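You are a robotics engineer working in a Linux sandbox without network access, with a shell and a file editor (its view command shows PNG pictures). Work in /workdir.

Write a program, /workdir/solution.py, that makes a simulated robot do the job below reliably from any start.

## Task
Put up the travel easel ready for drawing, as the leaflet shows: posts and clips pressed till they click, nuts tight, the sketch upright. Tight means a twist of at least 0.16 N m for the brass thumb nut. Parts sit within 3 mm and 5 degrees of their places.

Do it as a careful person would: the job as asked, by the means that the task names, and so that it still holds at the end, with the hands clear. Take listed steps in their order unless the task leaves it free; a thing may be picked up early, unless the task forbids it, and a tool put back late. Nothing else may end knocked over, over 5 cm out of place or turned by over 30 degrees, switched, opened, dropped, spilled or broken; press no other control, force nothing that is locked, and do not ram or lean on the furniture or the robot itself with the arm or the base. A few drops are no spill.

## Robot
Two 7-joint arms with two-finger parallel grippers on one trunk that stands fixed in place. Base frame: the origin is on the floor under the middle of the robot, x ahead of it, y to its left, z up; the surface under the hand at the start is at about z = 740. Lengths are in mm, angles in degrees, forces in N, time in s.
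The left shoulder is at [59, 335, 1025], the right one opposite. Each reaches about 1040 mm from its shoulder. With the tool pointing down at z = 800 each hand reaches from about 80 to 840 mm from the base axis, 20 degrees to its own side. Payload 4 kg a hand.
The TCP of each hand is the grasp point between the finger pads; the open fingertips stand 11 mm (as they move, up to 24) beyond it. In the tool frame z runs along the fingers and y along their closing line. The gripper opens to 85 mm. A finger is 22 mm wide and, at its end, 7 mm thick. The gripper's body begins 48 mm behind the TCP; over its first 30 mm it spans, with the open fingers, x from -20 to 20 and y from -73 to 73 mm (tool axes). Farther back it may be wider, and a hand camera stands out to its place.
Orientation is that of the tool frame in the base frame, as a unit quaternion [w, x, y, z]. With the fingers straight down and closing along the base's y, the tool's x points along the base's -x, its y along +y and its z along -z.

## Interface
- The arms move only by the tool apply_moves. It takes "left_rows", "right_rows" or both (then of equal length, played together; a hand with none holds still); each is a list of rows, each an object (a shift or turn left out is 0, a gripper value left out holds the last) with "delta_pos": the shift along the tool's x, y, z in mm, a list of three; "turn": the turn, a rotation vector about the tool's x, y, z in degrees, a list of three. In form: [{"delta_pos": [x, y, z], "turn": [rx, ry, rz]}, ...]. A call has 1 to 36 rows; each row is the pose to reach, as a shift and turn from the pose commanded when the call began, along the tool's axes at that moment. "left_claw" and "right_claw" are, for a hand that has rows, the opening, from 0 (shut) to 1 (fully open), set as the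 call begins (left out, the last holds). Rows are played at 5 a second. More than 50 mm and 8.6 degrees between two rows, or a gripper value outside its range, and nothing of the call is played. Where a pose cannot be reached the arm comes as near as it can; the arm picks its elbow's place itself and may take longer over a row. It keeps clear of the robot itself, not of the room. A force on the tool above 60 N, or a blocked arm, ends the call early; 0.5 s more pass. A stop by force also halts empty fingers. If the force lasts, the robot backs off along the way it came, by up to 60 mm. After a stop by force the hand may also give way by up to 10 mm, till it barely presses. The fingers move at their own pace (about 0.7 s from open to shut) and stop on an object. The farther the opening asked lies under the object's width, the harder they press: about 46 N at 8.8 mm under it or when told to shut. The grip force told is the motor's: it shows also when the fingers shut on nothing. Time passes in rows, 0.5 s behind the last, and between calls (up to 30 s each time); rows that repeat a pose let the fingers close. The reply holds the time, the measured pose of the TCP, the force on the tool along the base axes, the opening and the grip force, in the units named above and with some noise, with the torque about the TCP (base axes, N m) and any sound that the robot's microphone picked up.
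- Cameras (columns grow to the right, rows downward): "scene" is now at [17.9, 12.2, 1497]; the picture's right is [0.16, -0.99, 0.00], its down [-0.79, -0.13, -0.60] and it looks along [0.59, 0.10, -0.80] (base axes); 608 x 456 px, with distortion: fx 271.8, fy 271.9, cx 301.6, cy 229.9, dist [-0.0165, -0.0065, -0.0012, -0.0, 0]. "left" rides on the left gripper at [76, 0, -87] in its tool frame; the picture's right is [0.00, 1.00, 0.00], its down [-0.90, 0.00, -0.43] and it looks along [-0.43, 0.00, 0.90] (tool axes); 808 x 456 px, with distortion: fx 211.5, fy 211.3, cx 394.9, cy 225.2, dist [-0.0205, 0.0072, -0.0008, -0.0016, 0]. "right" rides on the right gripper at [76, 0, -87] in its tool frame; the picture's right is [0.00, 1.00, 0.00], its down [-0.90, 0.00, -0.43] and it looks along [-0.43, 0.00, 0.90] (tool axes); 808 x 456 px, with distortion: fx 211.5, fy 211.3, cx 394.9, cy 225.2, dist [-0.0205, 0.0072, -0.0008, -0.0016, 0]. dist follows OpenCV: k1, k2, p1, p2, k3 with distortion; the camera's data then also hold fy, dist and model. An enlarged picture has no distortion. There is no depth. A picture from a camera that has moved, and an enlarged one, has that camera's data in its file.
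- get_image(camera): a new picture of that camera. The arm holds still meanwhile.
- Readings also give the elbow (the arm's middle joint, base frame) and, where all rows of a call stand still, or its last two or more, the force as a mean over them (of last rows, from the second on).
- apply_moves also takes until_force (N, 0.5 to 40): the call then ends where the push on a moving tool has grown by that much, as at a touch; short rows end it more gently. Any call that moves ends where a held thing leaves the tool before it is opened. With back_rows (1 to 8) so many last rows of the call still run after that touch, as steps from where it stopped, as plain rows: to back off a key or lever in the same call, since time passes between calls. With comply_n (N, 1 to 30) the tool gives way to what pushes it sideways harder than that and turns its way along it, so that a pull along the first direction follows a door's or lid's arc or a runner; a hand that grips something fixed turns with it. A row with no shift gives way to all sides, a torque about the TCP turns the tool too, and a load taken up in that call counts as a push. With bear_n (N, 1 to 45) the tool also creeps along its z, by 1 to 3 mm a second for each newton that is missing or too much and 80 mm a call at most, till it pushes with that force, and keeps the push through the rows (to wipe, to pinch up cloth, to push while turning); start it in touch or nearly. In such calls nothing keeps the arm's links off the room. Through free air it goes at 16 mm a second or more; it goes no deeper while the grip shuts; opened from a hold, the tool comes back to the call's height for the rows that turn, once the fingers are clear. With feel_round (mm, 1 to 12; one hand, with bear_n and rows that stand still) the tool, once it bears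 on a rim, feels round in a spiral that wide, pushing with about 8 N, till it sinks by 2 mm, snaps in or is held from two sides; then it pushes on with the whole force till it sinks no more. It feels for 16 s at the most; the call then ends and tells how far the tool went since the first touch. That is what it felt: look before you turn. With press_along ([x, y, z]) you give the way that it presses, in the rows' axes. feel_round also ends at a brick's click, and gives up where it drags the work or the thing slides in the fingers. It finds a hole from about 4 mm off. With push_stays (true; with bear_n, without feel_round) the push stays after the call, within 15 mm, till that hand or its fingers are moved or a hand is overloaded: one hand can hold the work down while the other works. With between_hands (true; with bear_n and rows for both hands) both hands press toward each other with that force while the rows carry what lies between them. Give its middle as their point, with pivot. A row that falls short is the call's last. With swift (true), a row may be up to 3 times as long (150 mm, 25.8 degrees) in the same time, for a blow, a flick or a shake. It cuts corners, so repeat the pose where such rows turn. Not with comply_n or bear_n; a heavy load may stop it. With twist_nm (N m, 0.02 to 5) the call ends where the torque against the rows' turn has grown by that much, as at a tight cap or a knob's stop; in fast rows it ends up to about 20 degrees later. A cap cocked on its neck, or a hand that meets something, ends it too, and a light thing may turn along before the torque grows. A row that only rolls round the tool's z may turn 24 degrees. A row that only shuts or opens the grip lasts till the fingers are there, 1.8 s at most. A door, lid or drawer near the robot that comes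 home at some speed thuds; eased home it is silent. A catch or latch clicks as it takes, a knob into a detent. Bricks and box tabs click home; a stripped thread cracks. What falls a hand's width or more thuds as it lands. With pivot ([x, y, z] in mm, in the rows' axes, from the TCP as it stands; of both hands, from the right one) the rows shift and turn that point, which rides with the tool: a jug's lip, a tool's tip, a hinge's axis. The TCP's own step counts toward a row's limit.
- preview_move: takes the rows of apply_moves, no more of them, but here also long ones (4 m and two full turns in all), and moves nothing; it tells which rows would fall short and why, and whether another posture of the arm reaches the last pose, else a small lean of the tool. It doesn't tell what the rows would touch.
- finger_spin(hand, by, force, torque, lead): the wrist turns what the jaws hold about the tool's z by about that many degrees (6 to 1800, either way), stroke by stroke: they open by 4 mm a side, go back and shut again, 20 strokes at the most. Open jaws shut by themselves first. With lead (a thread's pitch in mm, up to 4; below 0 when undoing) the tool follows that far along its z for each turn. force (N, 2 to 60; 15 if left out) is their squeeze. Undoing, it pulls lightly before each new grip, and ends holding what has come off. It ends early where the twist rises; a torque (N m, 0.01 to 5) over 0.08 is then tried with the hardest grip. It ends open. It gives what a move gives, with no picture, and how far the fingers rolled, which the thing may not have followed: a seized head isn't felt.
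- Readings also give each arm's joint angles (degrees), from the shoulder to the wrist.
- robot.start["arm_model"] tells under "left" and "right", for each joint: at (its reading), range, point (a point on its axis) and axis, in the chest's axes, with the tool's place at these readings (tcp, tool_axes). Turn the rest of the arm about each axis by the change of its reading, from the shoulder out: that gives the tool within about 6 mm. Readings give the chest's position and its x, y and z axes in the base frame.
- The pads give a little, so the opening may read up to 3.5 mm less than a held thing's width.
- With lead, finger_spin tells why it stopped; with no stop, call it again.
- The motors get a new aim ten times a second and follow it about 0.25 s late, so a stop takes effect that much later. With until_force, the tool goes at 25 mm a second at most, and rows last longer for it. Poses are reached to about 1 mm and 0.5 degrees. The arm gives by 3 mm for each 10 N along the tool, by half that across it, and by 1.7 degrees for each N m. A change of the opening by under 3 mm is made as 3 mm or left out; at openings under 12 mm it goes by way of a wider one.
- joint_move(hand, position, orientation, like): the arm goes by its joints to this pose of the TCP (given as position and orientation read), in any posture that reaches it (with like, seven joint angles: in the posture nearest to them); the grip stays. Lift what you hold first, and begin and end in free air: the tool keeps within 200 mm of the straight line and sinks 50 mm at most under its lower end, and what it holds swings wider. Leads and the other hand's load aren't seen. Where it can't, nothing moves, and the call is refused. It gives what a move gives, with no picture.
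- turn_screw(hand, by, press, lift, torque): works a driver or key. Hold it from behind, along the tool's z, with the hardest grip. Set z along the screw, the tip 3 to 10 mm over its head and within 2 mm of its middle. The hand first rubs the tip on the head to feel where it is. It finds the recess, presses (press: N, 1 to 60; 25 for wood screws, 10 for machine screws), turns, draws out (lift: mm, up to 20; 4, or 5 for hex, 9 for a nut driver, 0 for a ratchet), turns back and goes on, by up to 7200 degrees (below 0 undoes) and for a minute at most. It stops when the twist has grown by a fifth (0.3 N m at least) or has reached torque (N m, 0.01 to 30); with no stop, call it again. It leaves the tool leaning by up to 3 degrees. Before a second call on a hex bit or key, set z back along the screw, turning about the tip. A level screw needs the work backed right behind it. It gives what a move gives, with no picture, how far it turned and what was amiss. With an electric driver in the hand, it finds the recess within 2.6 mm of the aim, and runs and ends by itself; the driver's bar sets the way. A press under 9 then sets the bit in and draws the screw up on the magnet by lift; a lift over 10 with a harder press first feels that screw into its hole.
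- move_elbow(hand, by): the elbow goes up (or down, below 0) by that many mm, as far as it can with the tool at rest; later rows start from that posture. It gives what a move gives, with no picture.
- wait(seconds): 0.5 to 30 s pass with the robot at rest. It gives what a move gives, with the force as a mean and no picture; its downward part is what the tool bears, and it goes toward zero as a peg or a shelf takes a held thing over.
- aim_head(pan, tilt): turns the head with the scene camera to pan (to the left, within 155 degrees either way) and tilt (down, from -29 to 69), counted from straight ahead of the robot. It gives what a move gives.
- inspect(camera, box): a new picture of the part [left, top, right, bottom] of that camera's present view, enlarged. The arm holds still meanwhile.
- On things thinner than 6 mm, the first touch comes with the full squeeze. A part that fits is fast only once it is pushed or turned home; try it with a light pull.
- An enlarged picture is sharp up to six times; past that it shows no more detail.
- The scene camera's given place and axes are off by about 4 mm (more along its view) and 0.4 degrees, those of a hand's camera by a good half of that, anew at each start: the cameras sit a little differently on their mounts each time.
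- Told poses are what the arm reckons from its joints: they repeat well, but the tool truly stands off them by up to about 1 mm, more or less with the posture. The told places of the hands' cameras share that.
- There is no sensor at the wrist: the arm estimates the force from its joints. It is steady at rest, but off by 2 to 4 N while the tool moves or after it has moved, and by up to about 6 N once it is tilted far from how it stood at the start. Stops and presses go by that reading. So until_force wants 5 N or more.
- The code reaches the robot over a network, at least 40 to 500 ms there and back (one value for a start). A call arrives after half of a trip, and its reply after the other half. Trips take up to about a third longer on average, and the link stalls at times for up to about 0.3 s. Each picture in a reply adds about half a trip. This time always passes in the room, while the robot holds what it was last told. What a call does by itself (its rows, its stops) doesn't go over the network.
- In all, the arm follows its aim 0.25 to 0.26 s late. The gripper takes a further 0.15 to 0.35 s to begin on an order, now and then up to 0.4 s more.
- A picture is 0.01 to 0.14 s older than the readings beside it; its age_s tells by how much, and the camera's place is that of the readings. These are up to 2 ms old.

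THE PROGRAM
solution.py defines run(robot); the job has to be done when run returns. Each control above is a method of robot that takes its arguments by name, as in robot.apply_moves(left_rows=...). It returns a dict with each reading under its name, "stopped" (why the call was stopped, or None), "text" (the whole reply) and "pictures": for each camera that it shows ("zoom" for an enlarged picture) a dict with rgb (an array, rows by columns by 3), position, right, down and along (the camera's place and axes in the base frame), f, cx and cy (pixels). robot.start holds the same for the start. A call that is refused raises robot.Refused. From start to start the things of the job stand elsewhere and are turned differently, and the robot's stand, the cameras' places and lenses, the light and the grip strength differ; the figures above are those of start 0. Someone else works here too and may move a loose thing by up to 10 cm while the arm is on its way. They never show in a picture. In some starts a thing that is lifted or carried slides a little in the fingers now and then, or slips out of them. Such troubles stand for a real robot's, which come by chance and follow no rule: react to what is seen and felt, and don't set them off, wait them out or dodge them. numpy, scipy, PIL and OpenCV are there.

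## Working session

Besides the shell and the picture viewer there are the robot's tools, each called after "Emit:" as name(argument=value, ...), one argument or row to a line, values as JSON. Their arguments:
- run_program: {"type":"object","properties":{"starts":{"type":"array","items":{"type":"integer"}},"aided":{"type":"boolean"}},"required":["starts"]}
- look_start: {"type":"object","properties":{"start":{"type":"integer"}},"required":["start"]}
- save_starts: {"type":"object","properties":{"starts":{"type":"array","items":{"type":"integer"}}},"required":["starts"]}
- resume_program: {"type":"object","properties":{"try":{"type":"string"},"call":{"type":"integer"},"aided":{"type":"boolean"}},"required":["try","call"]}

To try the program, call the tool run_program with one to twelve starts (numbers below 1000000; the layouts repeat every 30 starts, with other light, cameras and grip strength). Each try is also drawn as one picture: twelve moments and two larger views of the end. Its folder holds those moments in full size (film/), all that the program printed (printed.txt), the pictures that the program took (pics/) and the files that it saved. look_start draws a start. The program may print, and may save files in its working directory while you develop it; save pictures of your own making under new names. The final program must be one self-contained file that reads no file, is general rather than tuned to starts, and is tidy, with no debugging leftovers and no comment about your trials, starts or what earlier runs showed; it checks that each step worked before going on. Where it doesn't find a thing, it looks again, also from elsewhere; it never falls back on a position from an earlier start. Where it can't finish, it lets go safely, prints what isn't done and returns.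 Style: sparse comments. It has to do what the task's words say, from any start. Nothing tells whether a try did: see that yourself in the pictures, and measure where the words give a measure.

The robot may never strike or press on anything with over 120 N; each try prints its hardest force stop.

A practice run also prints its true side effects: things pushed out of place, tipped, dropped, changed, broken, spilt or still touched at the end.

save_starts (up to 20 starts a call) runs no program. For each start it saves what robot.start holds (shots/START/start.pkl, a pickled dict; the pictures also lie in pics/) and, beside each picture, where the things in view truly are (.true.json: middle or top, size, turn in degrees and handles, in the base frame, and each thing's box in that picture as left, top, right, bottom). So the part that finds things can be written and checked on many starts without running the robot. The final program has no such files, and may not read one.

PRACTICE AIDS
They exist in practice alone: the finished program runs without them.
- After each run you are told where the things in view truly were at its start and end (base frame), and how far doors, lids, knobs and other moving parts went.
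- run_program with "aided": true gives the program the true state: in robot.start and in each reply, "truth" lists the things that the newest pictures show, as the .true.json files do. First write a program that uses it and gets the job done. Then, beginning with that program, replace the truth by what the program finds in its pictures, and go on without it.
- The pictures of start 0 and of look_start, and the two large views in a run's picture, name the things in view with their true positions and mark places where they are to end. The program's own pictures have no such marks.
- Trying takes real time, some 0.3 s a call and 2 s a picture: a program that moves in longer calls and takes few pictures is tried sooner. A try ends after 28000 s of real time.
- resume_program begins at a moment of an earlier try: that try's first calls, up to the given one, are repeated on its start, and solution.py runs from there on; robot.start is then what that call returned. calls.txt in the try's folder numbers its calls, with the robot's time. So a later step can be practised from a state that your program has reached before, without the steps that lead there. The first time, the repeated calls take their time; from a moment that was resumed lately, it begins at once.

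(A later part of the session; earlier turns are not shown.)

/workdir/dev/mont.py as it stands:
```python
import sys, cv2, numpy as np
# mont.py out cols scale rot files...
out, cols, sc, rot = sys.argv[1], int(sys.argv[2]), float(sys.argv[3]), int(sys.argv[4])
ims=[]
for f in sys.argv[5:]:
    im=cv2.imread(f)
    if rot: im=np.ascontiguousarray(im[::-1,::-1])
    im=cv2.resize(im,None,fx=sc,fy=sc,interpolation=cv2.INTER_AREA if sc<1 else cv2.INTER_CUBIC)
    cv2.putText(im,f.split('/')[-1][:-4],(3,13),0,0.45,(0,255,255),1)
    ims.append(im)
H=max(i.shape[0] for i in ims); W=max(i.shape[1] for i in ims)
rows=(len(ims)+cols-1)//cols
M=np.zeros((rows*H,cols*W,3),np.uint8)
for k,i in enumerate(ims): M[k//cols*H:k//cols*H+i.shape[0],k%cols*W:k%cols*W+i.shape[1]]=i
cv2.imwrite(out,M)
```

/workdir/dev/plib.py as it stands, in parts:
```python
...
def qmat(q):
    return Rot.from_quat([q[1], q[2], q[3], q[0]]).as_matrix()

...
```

Emit:
run_program(
  starts=[0],
  aided=true,
)

```text
start 0: the program ran to its end; ended at 158 s after 112 calls; force stops 0; side effects: none; picture: runs/006_start0/film.png
truly, at the start (base frame, mm): travel easel base middle [603.0, 119.0, 751.0], turned -97.0 degrees; easel cross rail middle [567.0, 327.0, 746.0], turned -1.0 degrees; sloping easel arm middle [392.0, -270.0, 762.0], turned 171.0 degrees; sloping easel arm middle [564.0, -154.0, 762.0], turned -91.0 degrees; easel ledge middle [553.0, 392.0, 752.0], turned 3.0 degrees; notched plywood board middle [518.0, 534.0, 824.0], turned -6.0 degrees; spiral drawing pad middle [512.0, 480.0, 820.0], turned -6.0 degrees; green drafting pencil middle [439.0, 185.0, 756.0], turned -84.0 degrees; blue gum eraser middle [705.0, -315.0, 753.0], turned -159.0 degrees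; sealed sepia bottle middle [493.0, -360.0, 776.0], turned 12.0 degrees; short easel post middle [507.0, -276.0, 750.0], turned 178.0 degrees; short easel post middle [437.0, 12.0, 750.0], turned 104.0 degrees; tall easel post middle [556.0, -215.0, 804.0], turned 0.0 degrees; tall easel post middle [604.0, -215.0, 804.0], turned -90.0 degrees; brass thumb nut middle [430.0, -136.0, 746.0], turned 179.0 degrees; brass thumb nut middle [449.0, -60.0, 746.0], turned -145.0 degrees
truly, at the end (base frame, mm): travel easel base middle [603.0, 119.0, 751.0], turned -97.0 degrees; easel cross rail middle [567.0, 327.0, 746.0], turned -1.0 degrees; sloping easel arm middle [392.0, -270.0, 762.0], turned 171.0 degrees; sloping easel arm middle [564.0, -154.0, 762.0], turned -91.0 degrees; easel ledge middle [553.0, 392.0, 752.0], turned 3.0 degrees; notched plywood board middle [518.0, 534.0, 824.0], turned -6.0 degrees; spiral drawing pad middle [512.0, 480.0, 820.0], turned -6.0 degrees; green drafting pencil middle [439.0, 185.0, 756.0], turned -84.0 degrees; blue gum eraser middle [705.0, -315.0, 753.0], turned -159.0 degrees; sealed sepia bottle middle [493.0, -360.0, 776.0], turned 12.0 degrees; short easel post middle [507.0, -276.0, 750.0], turned 178.0 degrees; short easel post middle [437.0, 12.0, 750.0], turned 104.0 degrees; tall easel post middle [556.0, -215.0, 804.0], turned 0.0 degrees; tall easel post middle [604.0, -215.0, 804.0], turned -90.0 degrees; brass thumb nut middle [430.0, -136.0, 746.0], turned 179.0 degrees; brass thumb nut middle [449.0, -60.0, 746.0], turned -145.0 degrees
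.0, 0.0]
chest position: [0.1, -0.1, 1024.6]
chest axes: [[1.0, 0.0, 0.0], [0.0, 1.0, 0.0], [0.0, 0.0, 1.0]]
head pan, tilt: [9.4, 53.0]
clip 0 -25 [ 765. -110.  859.]
move right [ 717. -141. 1010.] err 18.3 None far as the arm can: row 1 (row 1: joint 7 at its end (1 is at the shoulder); short by 18.0 mm and 0.0 degrees)
right joints allow a turn about the tool's z of: [350.0, 0.0]
chest position: [0.1, -0.1, 1024.6]
chest axes: [[1.0, 0.0, 0.0], [0.0, 1.0, 0.0], [0.0, 0.0, 1.0]]
head pan, tilt: [9.4, 53.0]
bottle 0 30 [ 421. -360.  863.]
eraser 0 0 [ 661. -315.  919.]
pencil 0 20 [383. 185. 855.]
move left [ 633.  119. 1010.] err 38.7 None  0.1
right_joint angles: [-64.9, 44.7, -110.6, 90.2, 42.8, 104.1, 139.9]
right_elbow: [171.0, -600.0, 1328.1]
left joints allow a turn about the tool's z of: [10.0, -340.0]
chest position: [0.1, -0.1, 1024.6]
chest axes: [[1.0, 0.0, 0.0], [0.0, 1.0, 0.0], [0.0, 0.0, 1.0]]
head pan, tilt: [9.4, 53.0]
move left [633. 119. 909.] err 71.9 None  0.0
right_joint angles: [-64.9, 44.7, -110.6, 90.2, 42.8, 104.1, 139.9]
right_elbow: [171.0, -600.0, 1328.1]
left joints allow a turn about the tool's z of: [10.0, -340.0]
chest position: [0.1, -0.1, 1024.6]
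chest axes: [[1.0, 0.0, 0.0], [0.0, 1.0, 0.0], [0.0, 0.0, 1.0]]
head pan, tilt: [9.4, 53.0]
base 0 -25 [633. 119. 909.]
move left [ 606.  125. 1010.] err 29.4 None  0.1
right_joint angles: [-64.9, 44.7, -110.6, 90.2, 42.8, 104.1, 139.9]
right_elbow: [171.0, -600.0, 1328.1]
left joints allow a turn about the tool's z of: [10.0, -340.0]
chest position: [0.1, -0.1, 1024.6]
chest axes: [[1.0, 0.0, 0.0], [0.0, 1.0, 0.0], [0.0, 0.0, 1.0]]
head pan, tilt: [9.4, 53.0]
ledge 80 -25 [558. 389. 941.]
move left [ 358.  385. 1010.] err 66.8 None : 0.1
right_joint angles: [-64.9, 44.7, -110.6, 90.2, 42.8, 104.1, 139.9]
right_elbow: [171.0, -600.0, 1328.1]
left joints allow a turn about the tool's z of: [0.0, -350.0]
chest position: [0.1, -0.1, 1024.6]
chest axes: [[1.0, 0.0, 0.0], [0.0, 1.0, 0.0], [0.0, 0.0, 1.0]]
head pan, tilt: [9.4, 53.0]
move left [358. 385. 839.] err 172.0 None : 0.1
right_joint angles: [-64.9, 44.7, -110.6, 90.2, 42.8, 104.1, 139.9]
right_elbow: [171.0, -600.0, 1328.1]
left joints allow a turn about the tool's z of: [0.0, -350.0]
chest position: [0.1, -0.1, 1024.6]
chest axes: [[1.0, 0.0, 0.0], [0.0, 1.0, 0.0], [0.0, 0.0, 1.0]]
head pan, tilt: [9.4, 53.0]
ledge 0 30 [358. 385. 839.]
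rack 84 30 [504. 363. 953.]
rack -6 30 [263. 534. 953.]
rack 84 -25 [ 521.  540. 1039.]
```

```bash
cd /workdir; grep -E '^(short|nut|tall|arm|clip|bottle|eraser|pencil|base|ledge|rack)' runs/006_start0/printed.txt | cat -n; P=runs/006_start0/pics; F=($(ls $P/*zoom.png)); python3 dev/mont.py /tmp/a.png 2 1 1 ${F[@]:0:8};  python3 dev/mont.py /tmp/b.png 2 1 1 ${F[@]:8:8}; python3 dev/mont.py /tmp/c.png 2 1 1 ${F[@]:16:6}
```

```text
     1	short 0 -25 [467.  12. 839.]
     2	short 0 25 [388.  12. 831.]
     3	short2 0 -25 [ 537. -276.  899.]
     4	nut 0 20 [408. -60. 831.]
     5	tall 0 25 [ 470. -215.  942.]
     6	tall 70 35 [ 544. -314.  906.]
     7	tall 70 35 [ 553. -289.  941.]
     8	tall 0 -25 [ 610. -215.  969.]
     9	arm 0 30 [ 320. -270.  842.]
    10	arm 0 -25 [ 422. -270.  864.]
    11	clip 0 20 [ 679. -110.  849.]
    12	clip 60 20 [ 707. -158.  849.]
    13	clip 0 -25 [ 765. -110.  859.]
    14	bottle 0 30 [ 421. -360.  863.]
    15	eraser 0 0 [ 661. -315.  919.]
    16	pencil 0 20 [383. 185. 855.]
    17	base 0 -25 [633. 119. 909.]
    18	ledge 80 -25 [558. 389. 941.]
    19	ledge 0 30 [358. 385. 839.]
    20	rack 84 30 [504. 363. 953.]
    21	rack -6 30 [263. 534. 953.]
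    22	rack 84 -25 [ 521.  540. 1039.]
```

View /tmp/a.png

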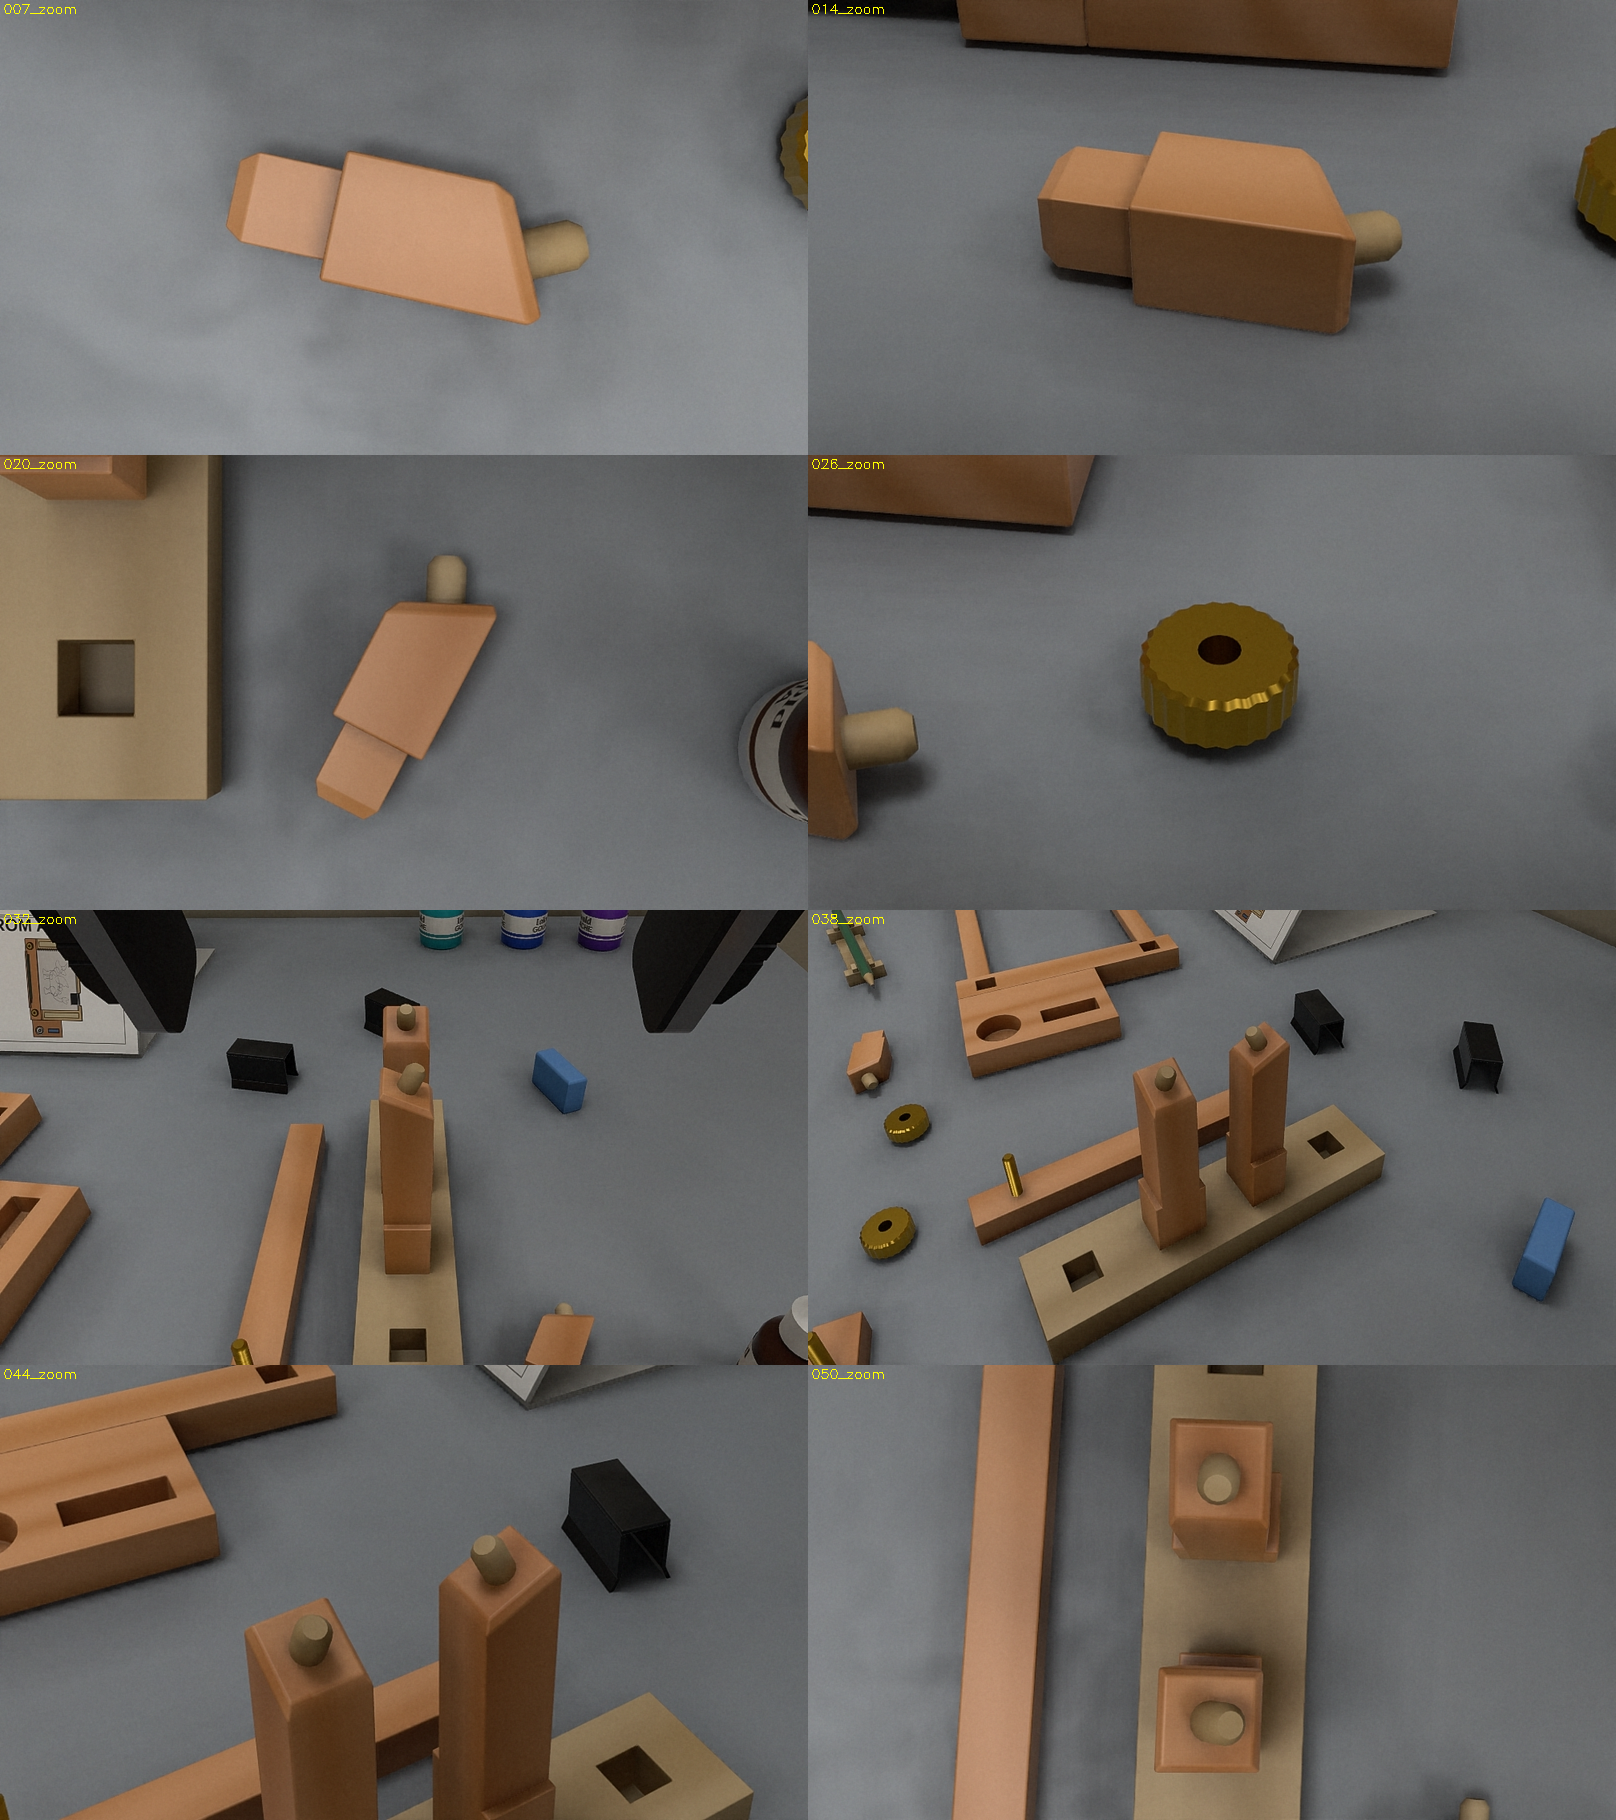

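View /tmp/b.png

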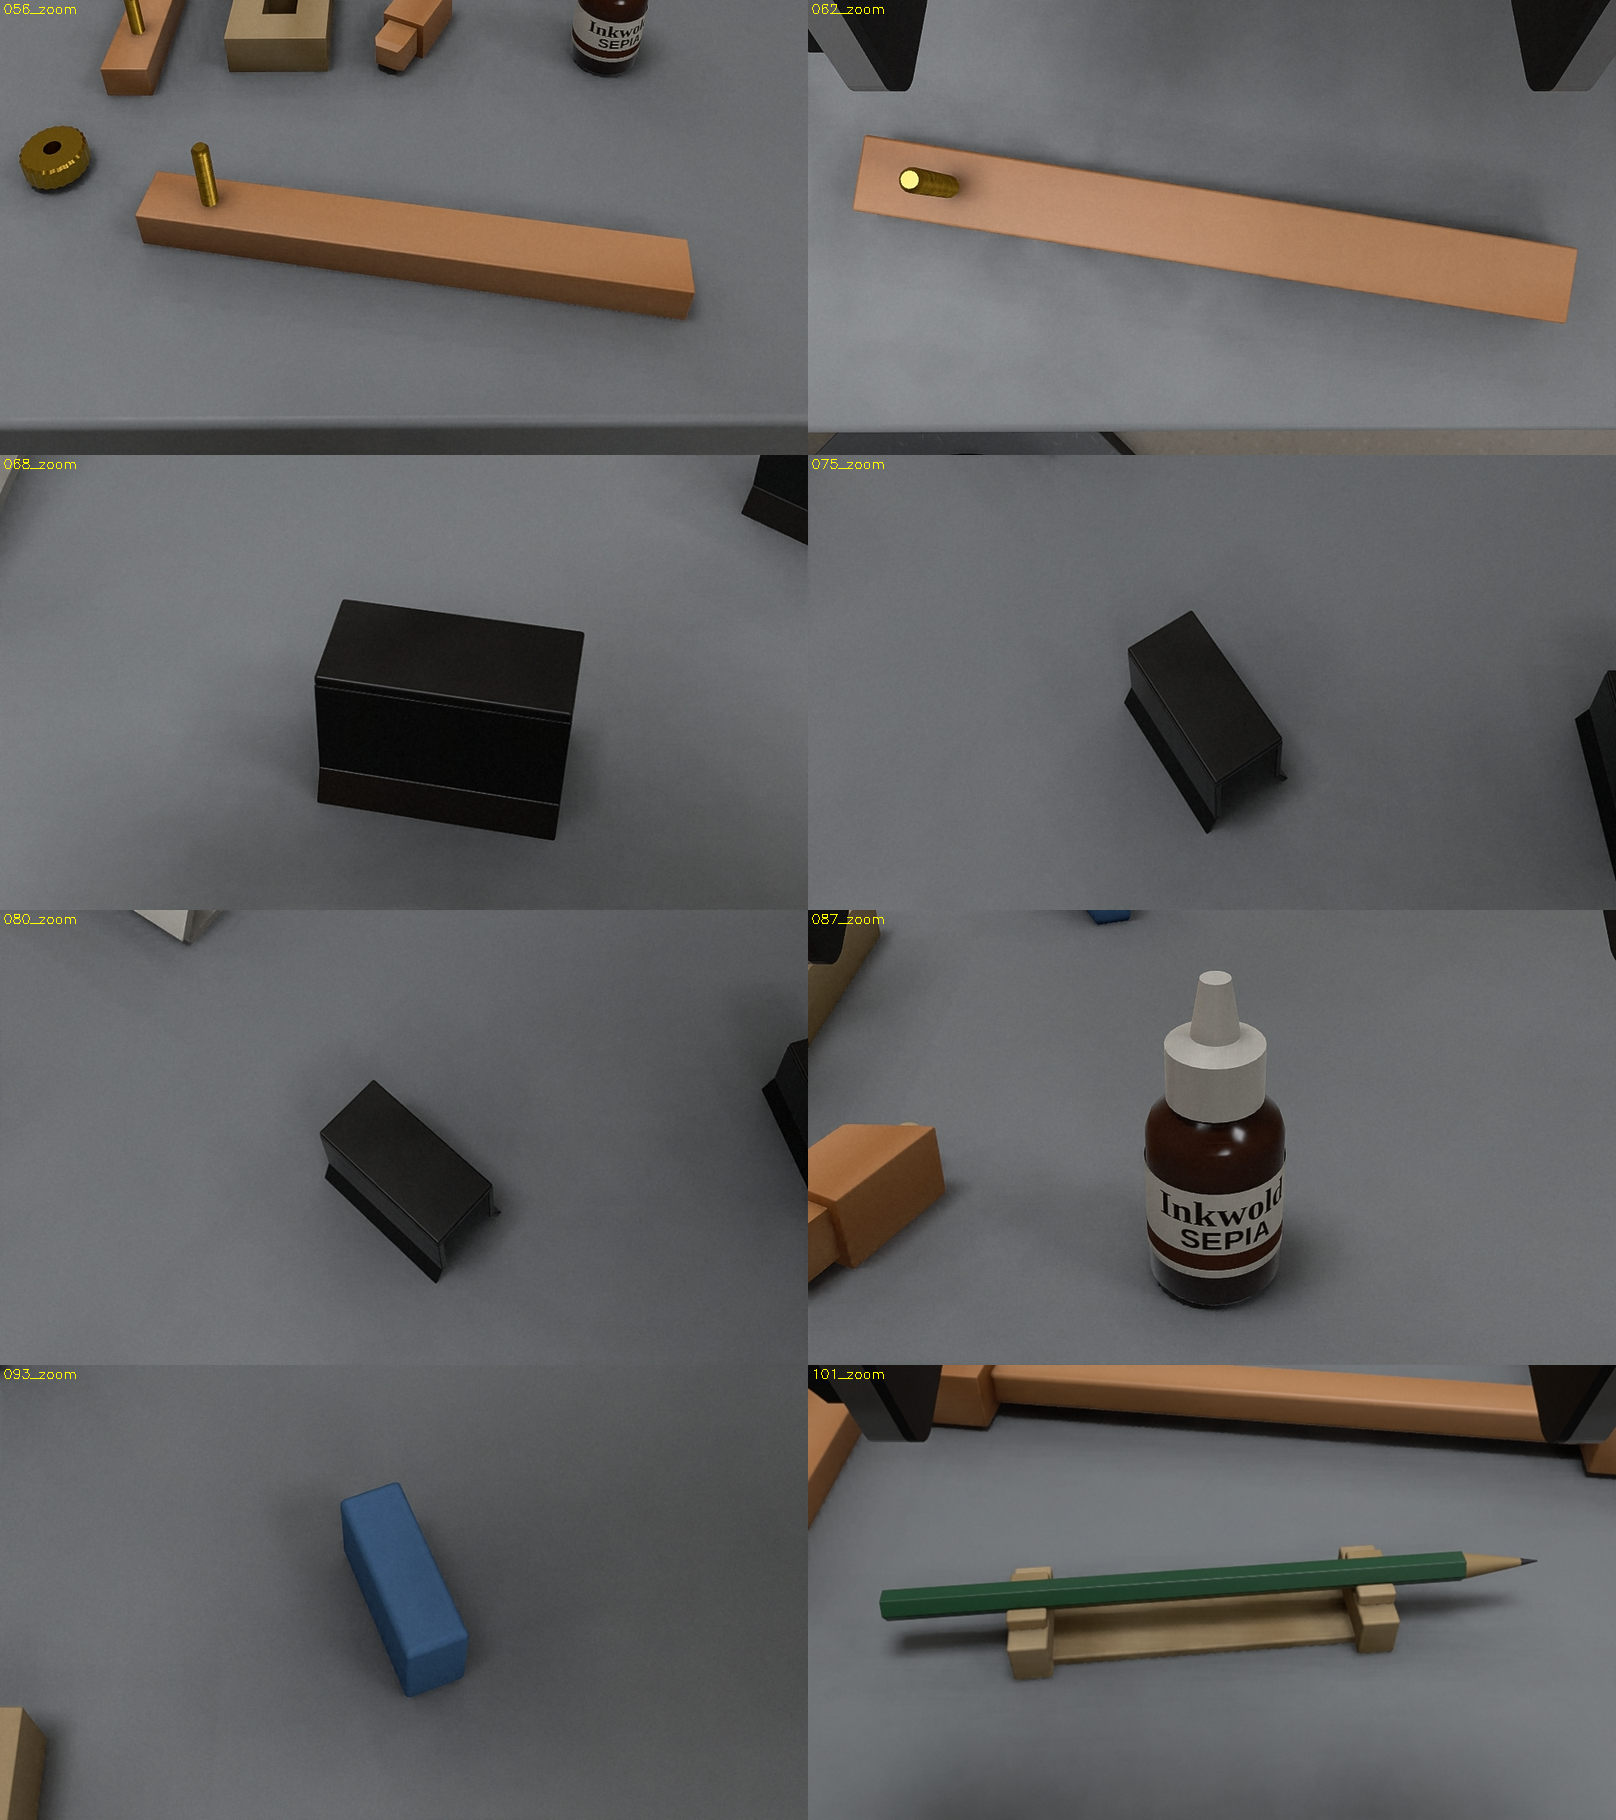

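View /tmp/c.png

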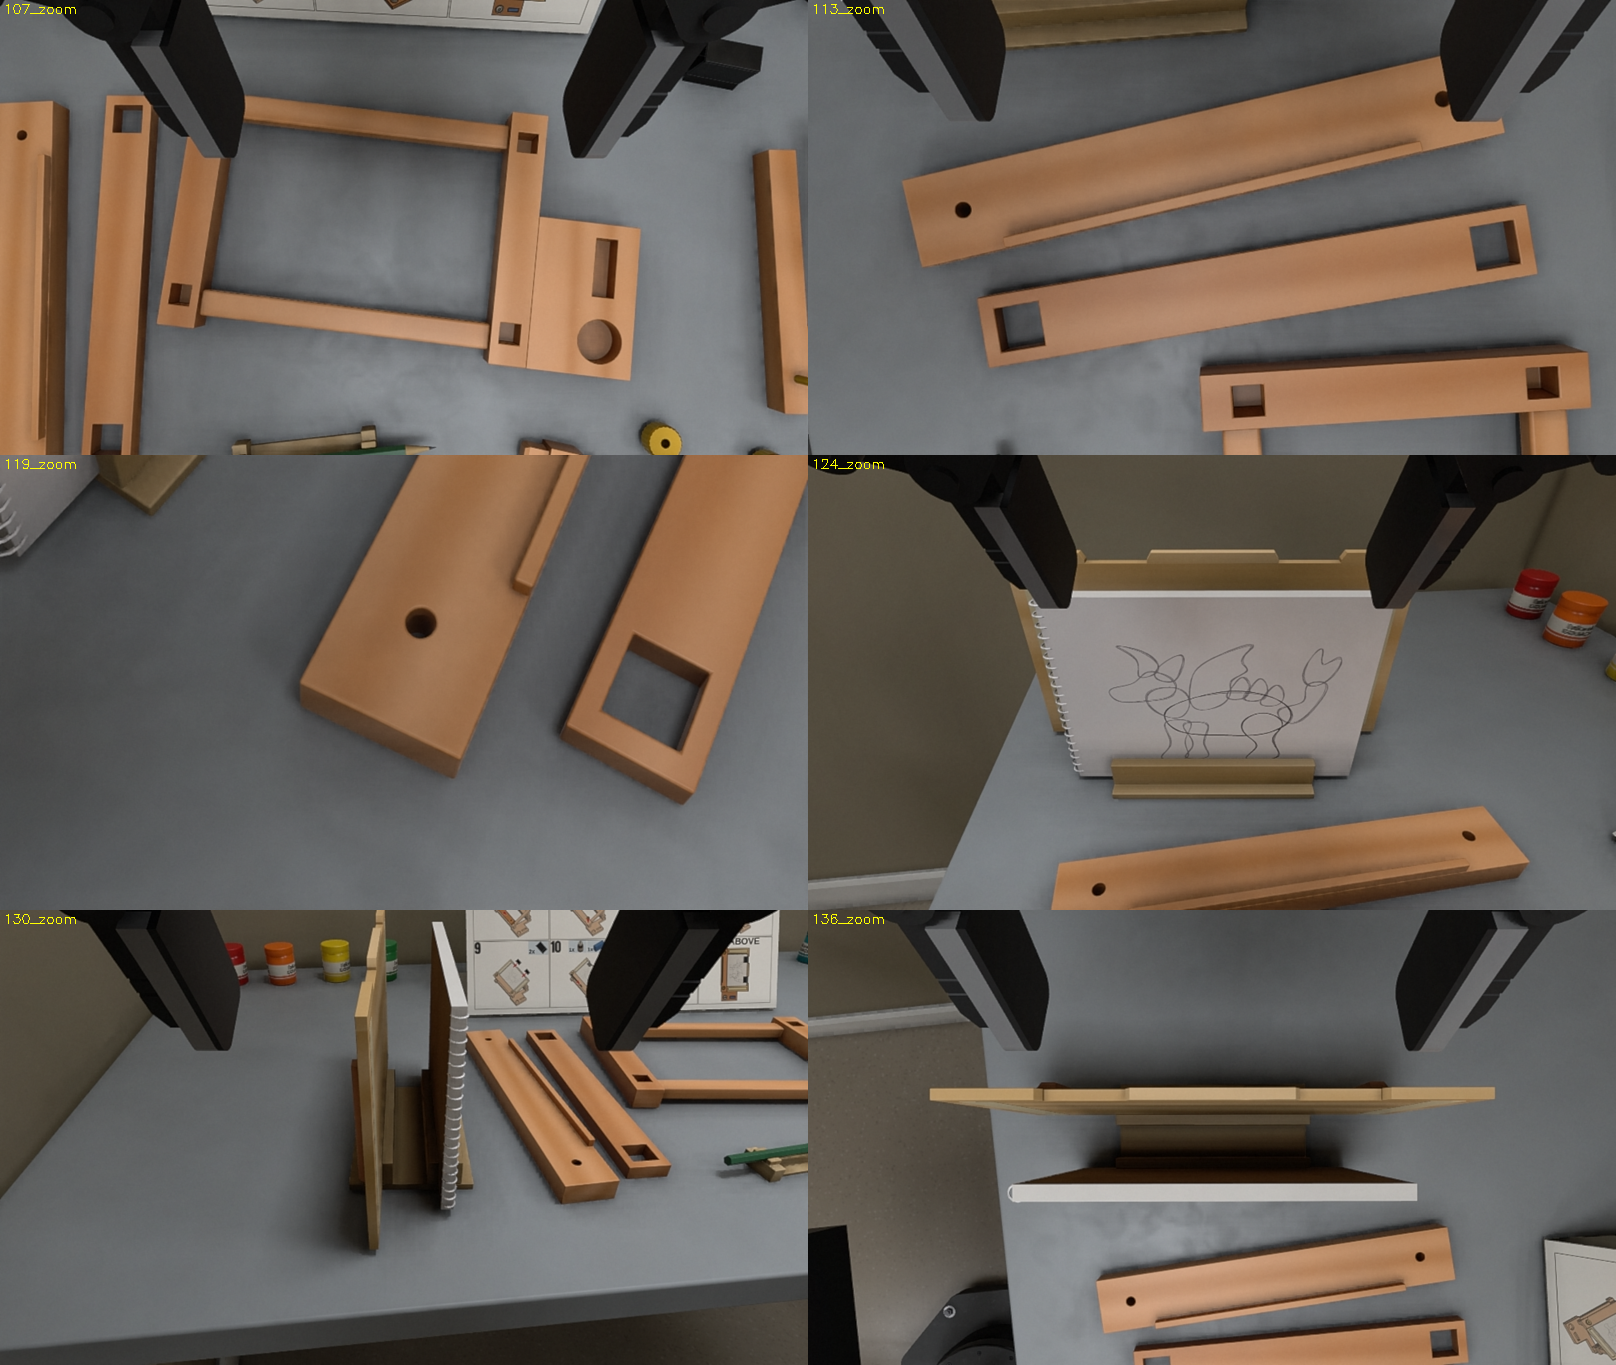

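```bash
cd /workdir/dev
cat > ortho.py <<'EOF'
import json, cv2, numpy as np
def load(f):
    c=json.load(open(f[:-4]+'.json')); c={k:(np.array(v) if isinstance(v,list) else v) for k,v in c.items()}
    c['rgb']=cv2.imread(f)[...,::-1].copy(); return c
def proj(c,P):
    P=P-c['position']; z=P@c['along']
    return c['cx']+c['f']*(P@c['right'])/z, c['cy']+c['f']*(P@c['down'])/z
def ortho(f,o,ex,ey,xr,yr,s,grid=10,gain=1.4):
    c=load(f); o,ex,ey=map(np.array,(o,ex,ey))
    xs=np.arange(xr[0],xr[1],1/s); ys=np.arange(yr[1],yr[0],-1/s)
    P=o+xs[None,:,None]*ex+ys[:,None,None]*ey
    u,v=proj(c,P)
    im=cv2.remap(c['rgb'][...,::-1].copy(),u.astype('f4'),v.astype('f4'),cv2.INTER_CUBIC)
    im=np.clip(im*gain,0,255).astype('u1'); ov=im.copy()
    for x in range(int(np.ceil(xr[0]/grid))*grid,int(xr[1]),grid):
        X=int(round((x-xr[0])*s)); cv2.line(ov,(X,0),(X,im.shape[0]),(255,255,0),1); cv2.putText(im,str(x),(X+2,12),0,0.4,(0,255,255),1);cv2.putText(ov,str(x),(X+2,12),0,0.4,(0,255,255),1)
    for y in range(int(np.ceil(yr[0]/grid))*grid,int(yr[1]),grid):
        Y=int(round((yr[1]-y)*s)); cv2.line(ov,(0,Y),(im.shape[1],Y),(255,255,0),1); cv2.putText(im,str(y),(2,Y-2),0,0.4,(0,255,255),1);cv2.putText(ov,str(y),(2,Y-2),0,0.4,(0,255,255),1)
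    return cv2.addWeighted(im,0.7,ov,0.3,0)
def ax(a):
    a=np.radians(a); return [np.cos(a),np.sin(a),0],[-np.sin(a),np.cos(a),0]
def stack(ims):
    W=max(i.shape[1] for i in ims)
    return np.vstack([np.pad(i,((0,4),(0,W-i.shape[1]),(0,0))) for i in ims])
EOF
python3 - <<'EOF'
from ortho import *
P='../runs/006_start0/pics/'
a=ortho(P+'107_zoom.png',[603,119,762],*ax(-97),(-175,175),(-100,100),4.4,10,1.1)
b=ortho(P+'007_zoom.png',[437,12,760],*ax(-102),(-36,36),(-16,16),14,5,1.1)
c=ortho(P+'062_zoom.png',[392,-270,754],*ax(-99),(-100,100),(-20,20),7.6,10,1.1)
cv2.imwrite('/tmp/a.png',stack([a,b,c]))
a=ortho(P+'113_zoom.png',[553,392,759],*ax(3),(-150,150),(-30,30),5.3,10,1.1)
b=ortho(P+'113_zoom.png',[567,327,752],*ax(-1),(-150,150),(-30,30),5.3,10,1.1)
c=ortho(P+'136_zoom.png',[518,534,903],*ax(-6),(-150,150),(-20,20),5.3,10,1.1)
d=ortho(P+'124_zoom.png',[518,527,746],ax(-6)[0],[0,0,1],(-150,150),(120,170),5.3,10,1.1)
cv2.imwrite('/tmp/b.png',stack([a,b,c,d]))
EOF
```

```text
(no output)
```

View /tmp/a.png

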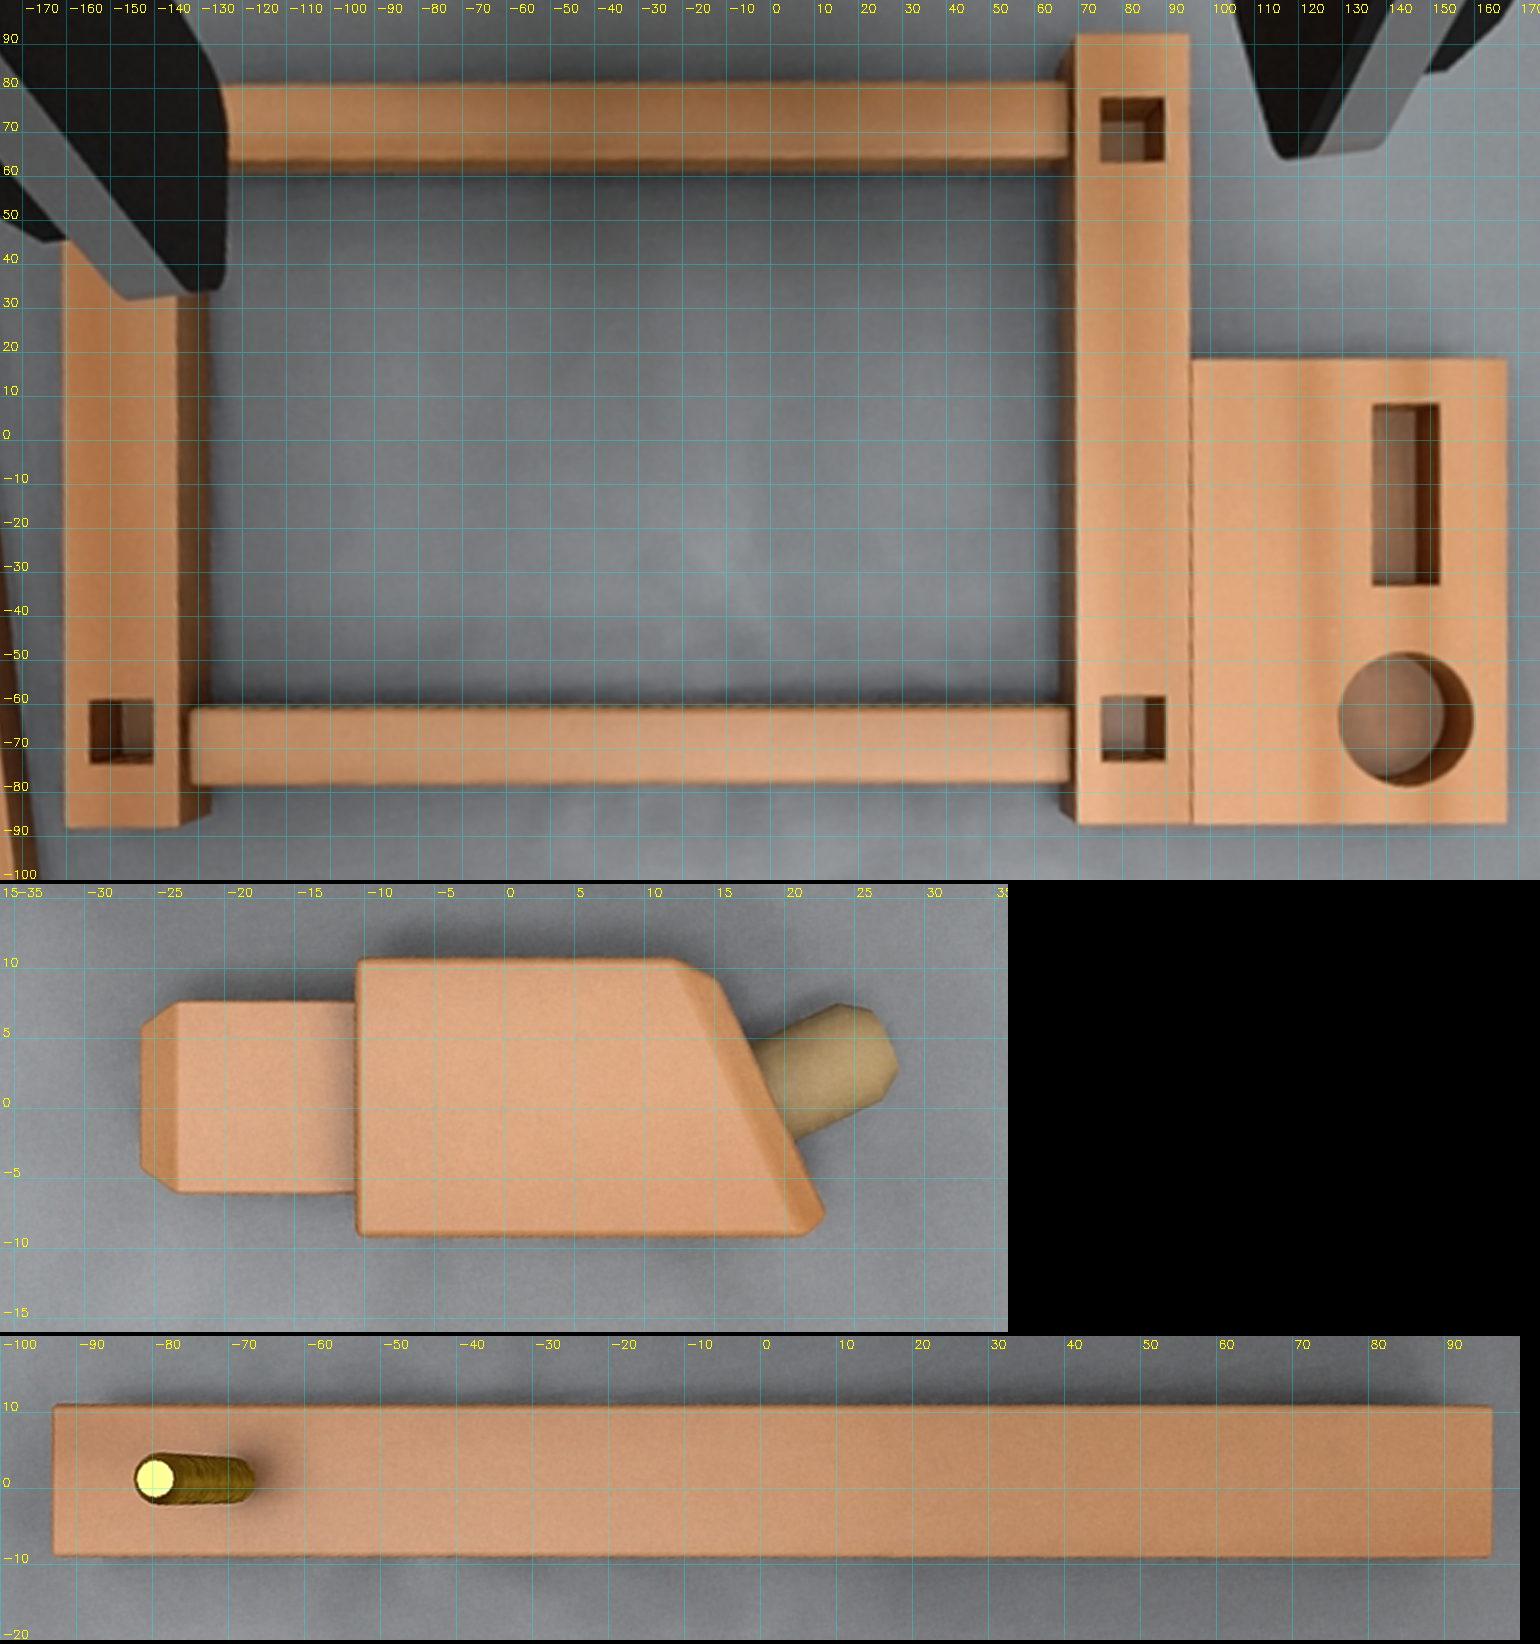

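View /tmp/b.png

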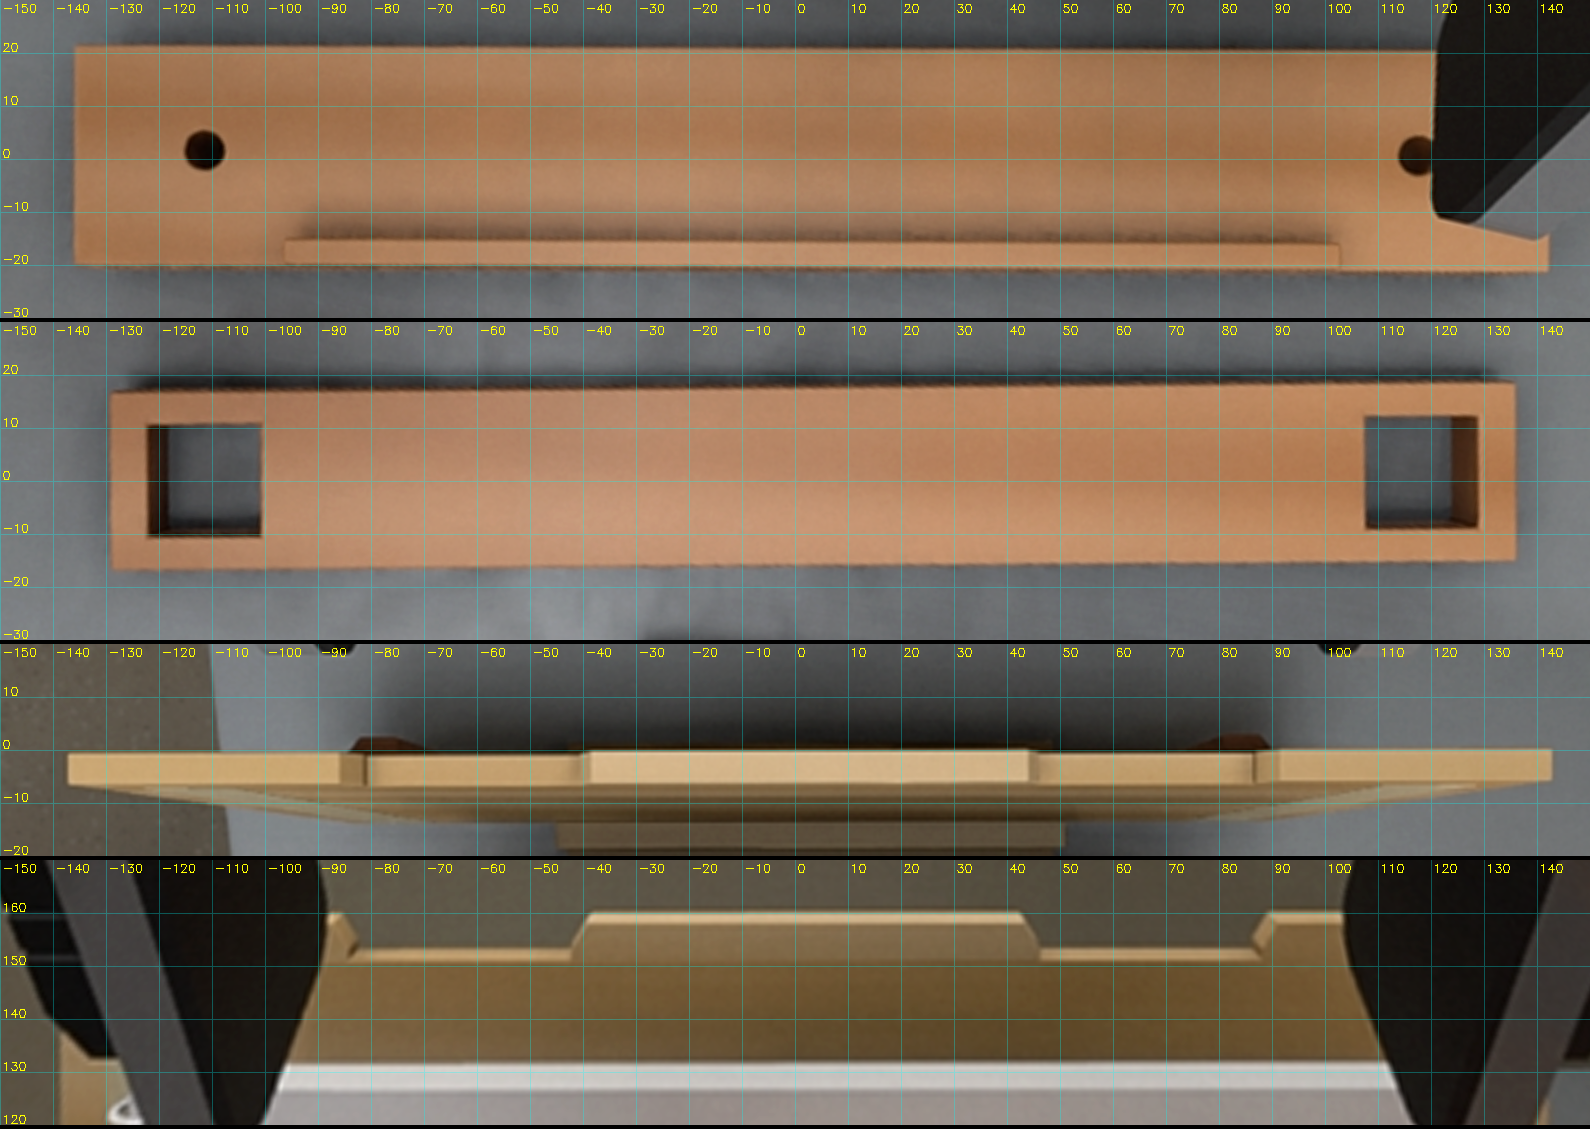

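```bash
cd /workdir/dev
python3 - <<'EOF'
import pickle, numpy as np, cv2
from plib import qmat, Rot
ims=[]
for s in range(12):
    d=pickle.load(open(f'../shots/{s}/start.pkl','rb'))
    out=[]
    for h in ('left','right'):
        p=d['pictures'][h]; R=qmat(d[h+'_orientation'])
        C=R.T@np.array([p['right'],p['down'],p['along']]).T
        out.append(f"{np.round(R.T@(p['position']-d[h+'_position']),1)} {np.round(C[:,2],3)} {np.round(C[:,0],3)} f{p['f']} {p['cx']} {p['cy']}")
        if h=='left':
            u,v=np.meshgrid(np.linspace(-.7,.7,520),np.linspace(.1,.5,150))
            im=cv2.remap(p['rgb'][...,::-1].copy(),(p['cx']+p['f']*u).astype('f4'),(p['cy']+p['fy']*v).astype('f4'),cv2.INTER_CUBIC)
            for x in (110,410): im[:,x]=(0,255,0)
            im[28]=(0,255,0)
            ims.append(im)
    print(s,*out, d['pictures']['scene']['f'])
cv2.imwrite('/tmp/a.png',np.vstack([np.hstack(ims[i*3:i*3+3]) for i in range(4)]))
EOF
```

```text
0 [ 75.9  -0.6 -86.1] [-0.43  -0.     0.903] [0.001 1.    0.001] f211.5 394.9 225.2 [ 74.    0.4 -85.8] [-0.43  -0.002  0.903] [-0.001  1.     0.002] f211.5 394.9 225.2 271.8
1 [ 76.1  -0.7 -86.1] [-0.43  -0.002  0.903] [-0.001  1.     0.001] f211.5 394.9 225.2 [ 74.5  -0.2 -85.7] [-0.431 -0.001  0.902] [-0.001  1.     0.   ] f211.5 394.9 225.2 259.8
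2 [ 76.   -0.1 -86.4] [-0.43  -0.002  0.903] [0.    1.    0.002] f211.5 394.9 225.2 [ 75.3  -1.  -86.1] [-0.431 -0.001  0.902] [-0.     1.     0.001] f211.5 394.9 225.2 277.5
3 [ 76.   -0.4 -85.6] [-0.431  0.001  0.902] [ 0.001  1.    -0.001] f211.5 394.9 225.2 [ 74.4  -0.7 -85.5] [-0.432  0.001  0.902] [ 0.001  1.    -0.001] f211.5 394.9 225.2 302.1
4 [ 75.1  -0.6 -86. ] [-0.43  -0.001  0.903] [0.    1.    0.001] f211.5 394.9 225.2 [ 76.    1.5 -85.7] [-0.43  -0.001  0.903] [-0.001  1.     0.   ] f211.5 394.9 225.2 264.0
5 [ 75.6  -0.5 -86.3] [-0.43  -0.     0.903] [0.001 1.    0.001] f211.5 394.9 225.2 [ 74.4   0.7 -85.7] [-0.429 -0.     0.903] [-0.  1.  0.] f211.5 394.9 225.2 326.9
6 [ 75.8   0.6 -86.3] [-0.43   0.     0.903] [-0.  1. -0.] f211.5 394.9 225.2 [ 76.3  -1.4 -85.7] [-0.43   0.001  0.903] [ 0.     1.    -0.001] f211.5 394.9 225.2 262.9
7 [ 75.7  -0.6 -86.2] [-0.432 -0.     0.902] [-0.001  1.     0.   ] f211.5 394.9 225.2 [ 75.    0.7 -85.9] [-0.431 -0.002  0.902] [-0.002  1.     0.001] f211.5 394.9 225.2 283.8
8 [ 75.2  -0.  -86.4] [-0.43   0.001  0.903] [ 0.001  1.    -0.001] f211.5 394.9 225.2 [ 75.6   1.2 -85.7] [-0.431  0.001  0.902] [ 0.001  1.    -0.   ] f211.5 394.9 225.2 273.8
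9 [ 75.7  -1.  -86. ] [-0.431  0.001  0.902] [-0.     1.    -0.002] f211.5 394.9 225.2 [ 74.2   0.9 -85.4] [-0.431  0.001  0.903] [-0.001  1.    -0.001] f211.5 394.9 225.2 327.2
10 [ 75.7   0.4 -86.2] [-0.429  0.001  0.903] [-0.     1.    -0.001] f211.5 394.9 225.2 [ 77.    0.2 -86.1] [-0.43  -0.     0.903] [-0.001  1.    -0.   ] f211.5 394.9 225.2 284.5
11 [ 76.2   0.9 -85.9] [-0.43   0.001  0.903] [ 0.002  1.    -0.   ] f211.5 394.9 225.2 [ 76.4  -1.6 -85.5] [-0.429  0.002  0.903] [ 0.002  1.    -0.001] f211.5 394.9 225.2 258.6
```

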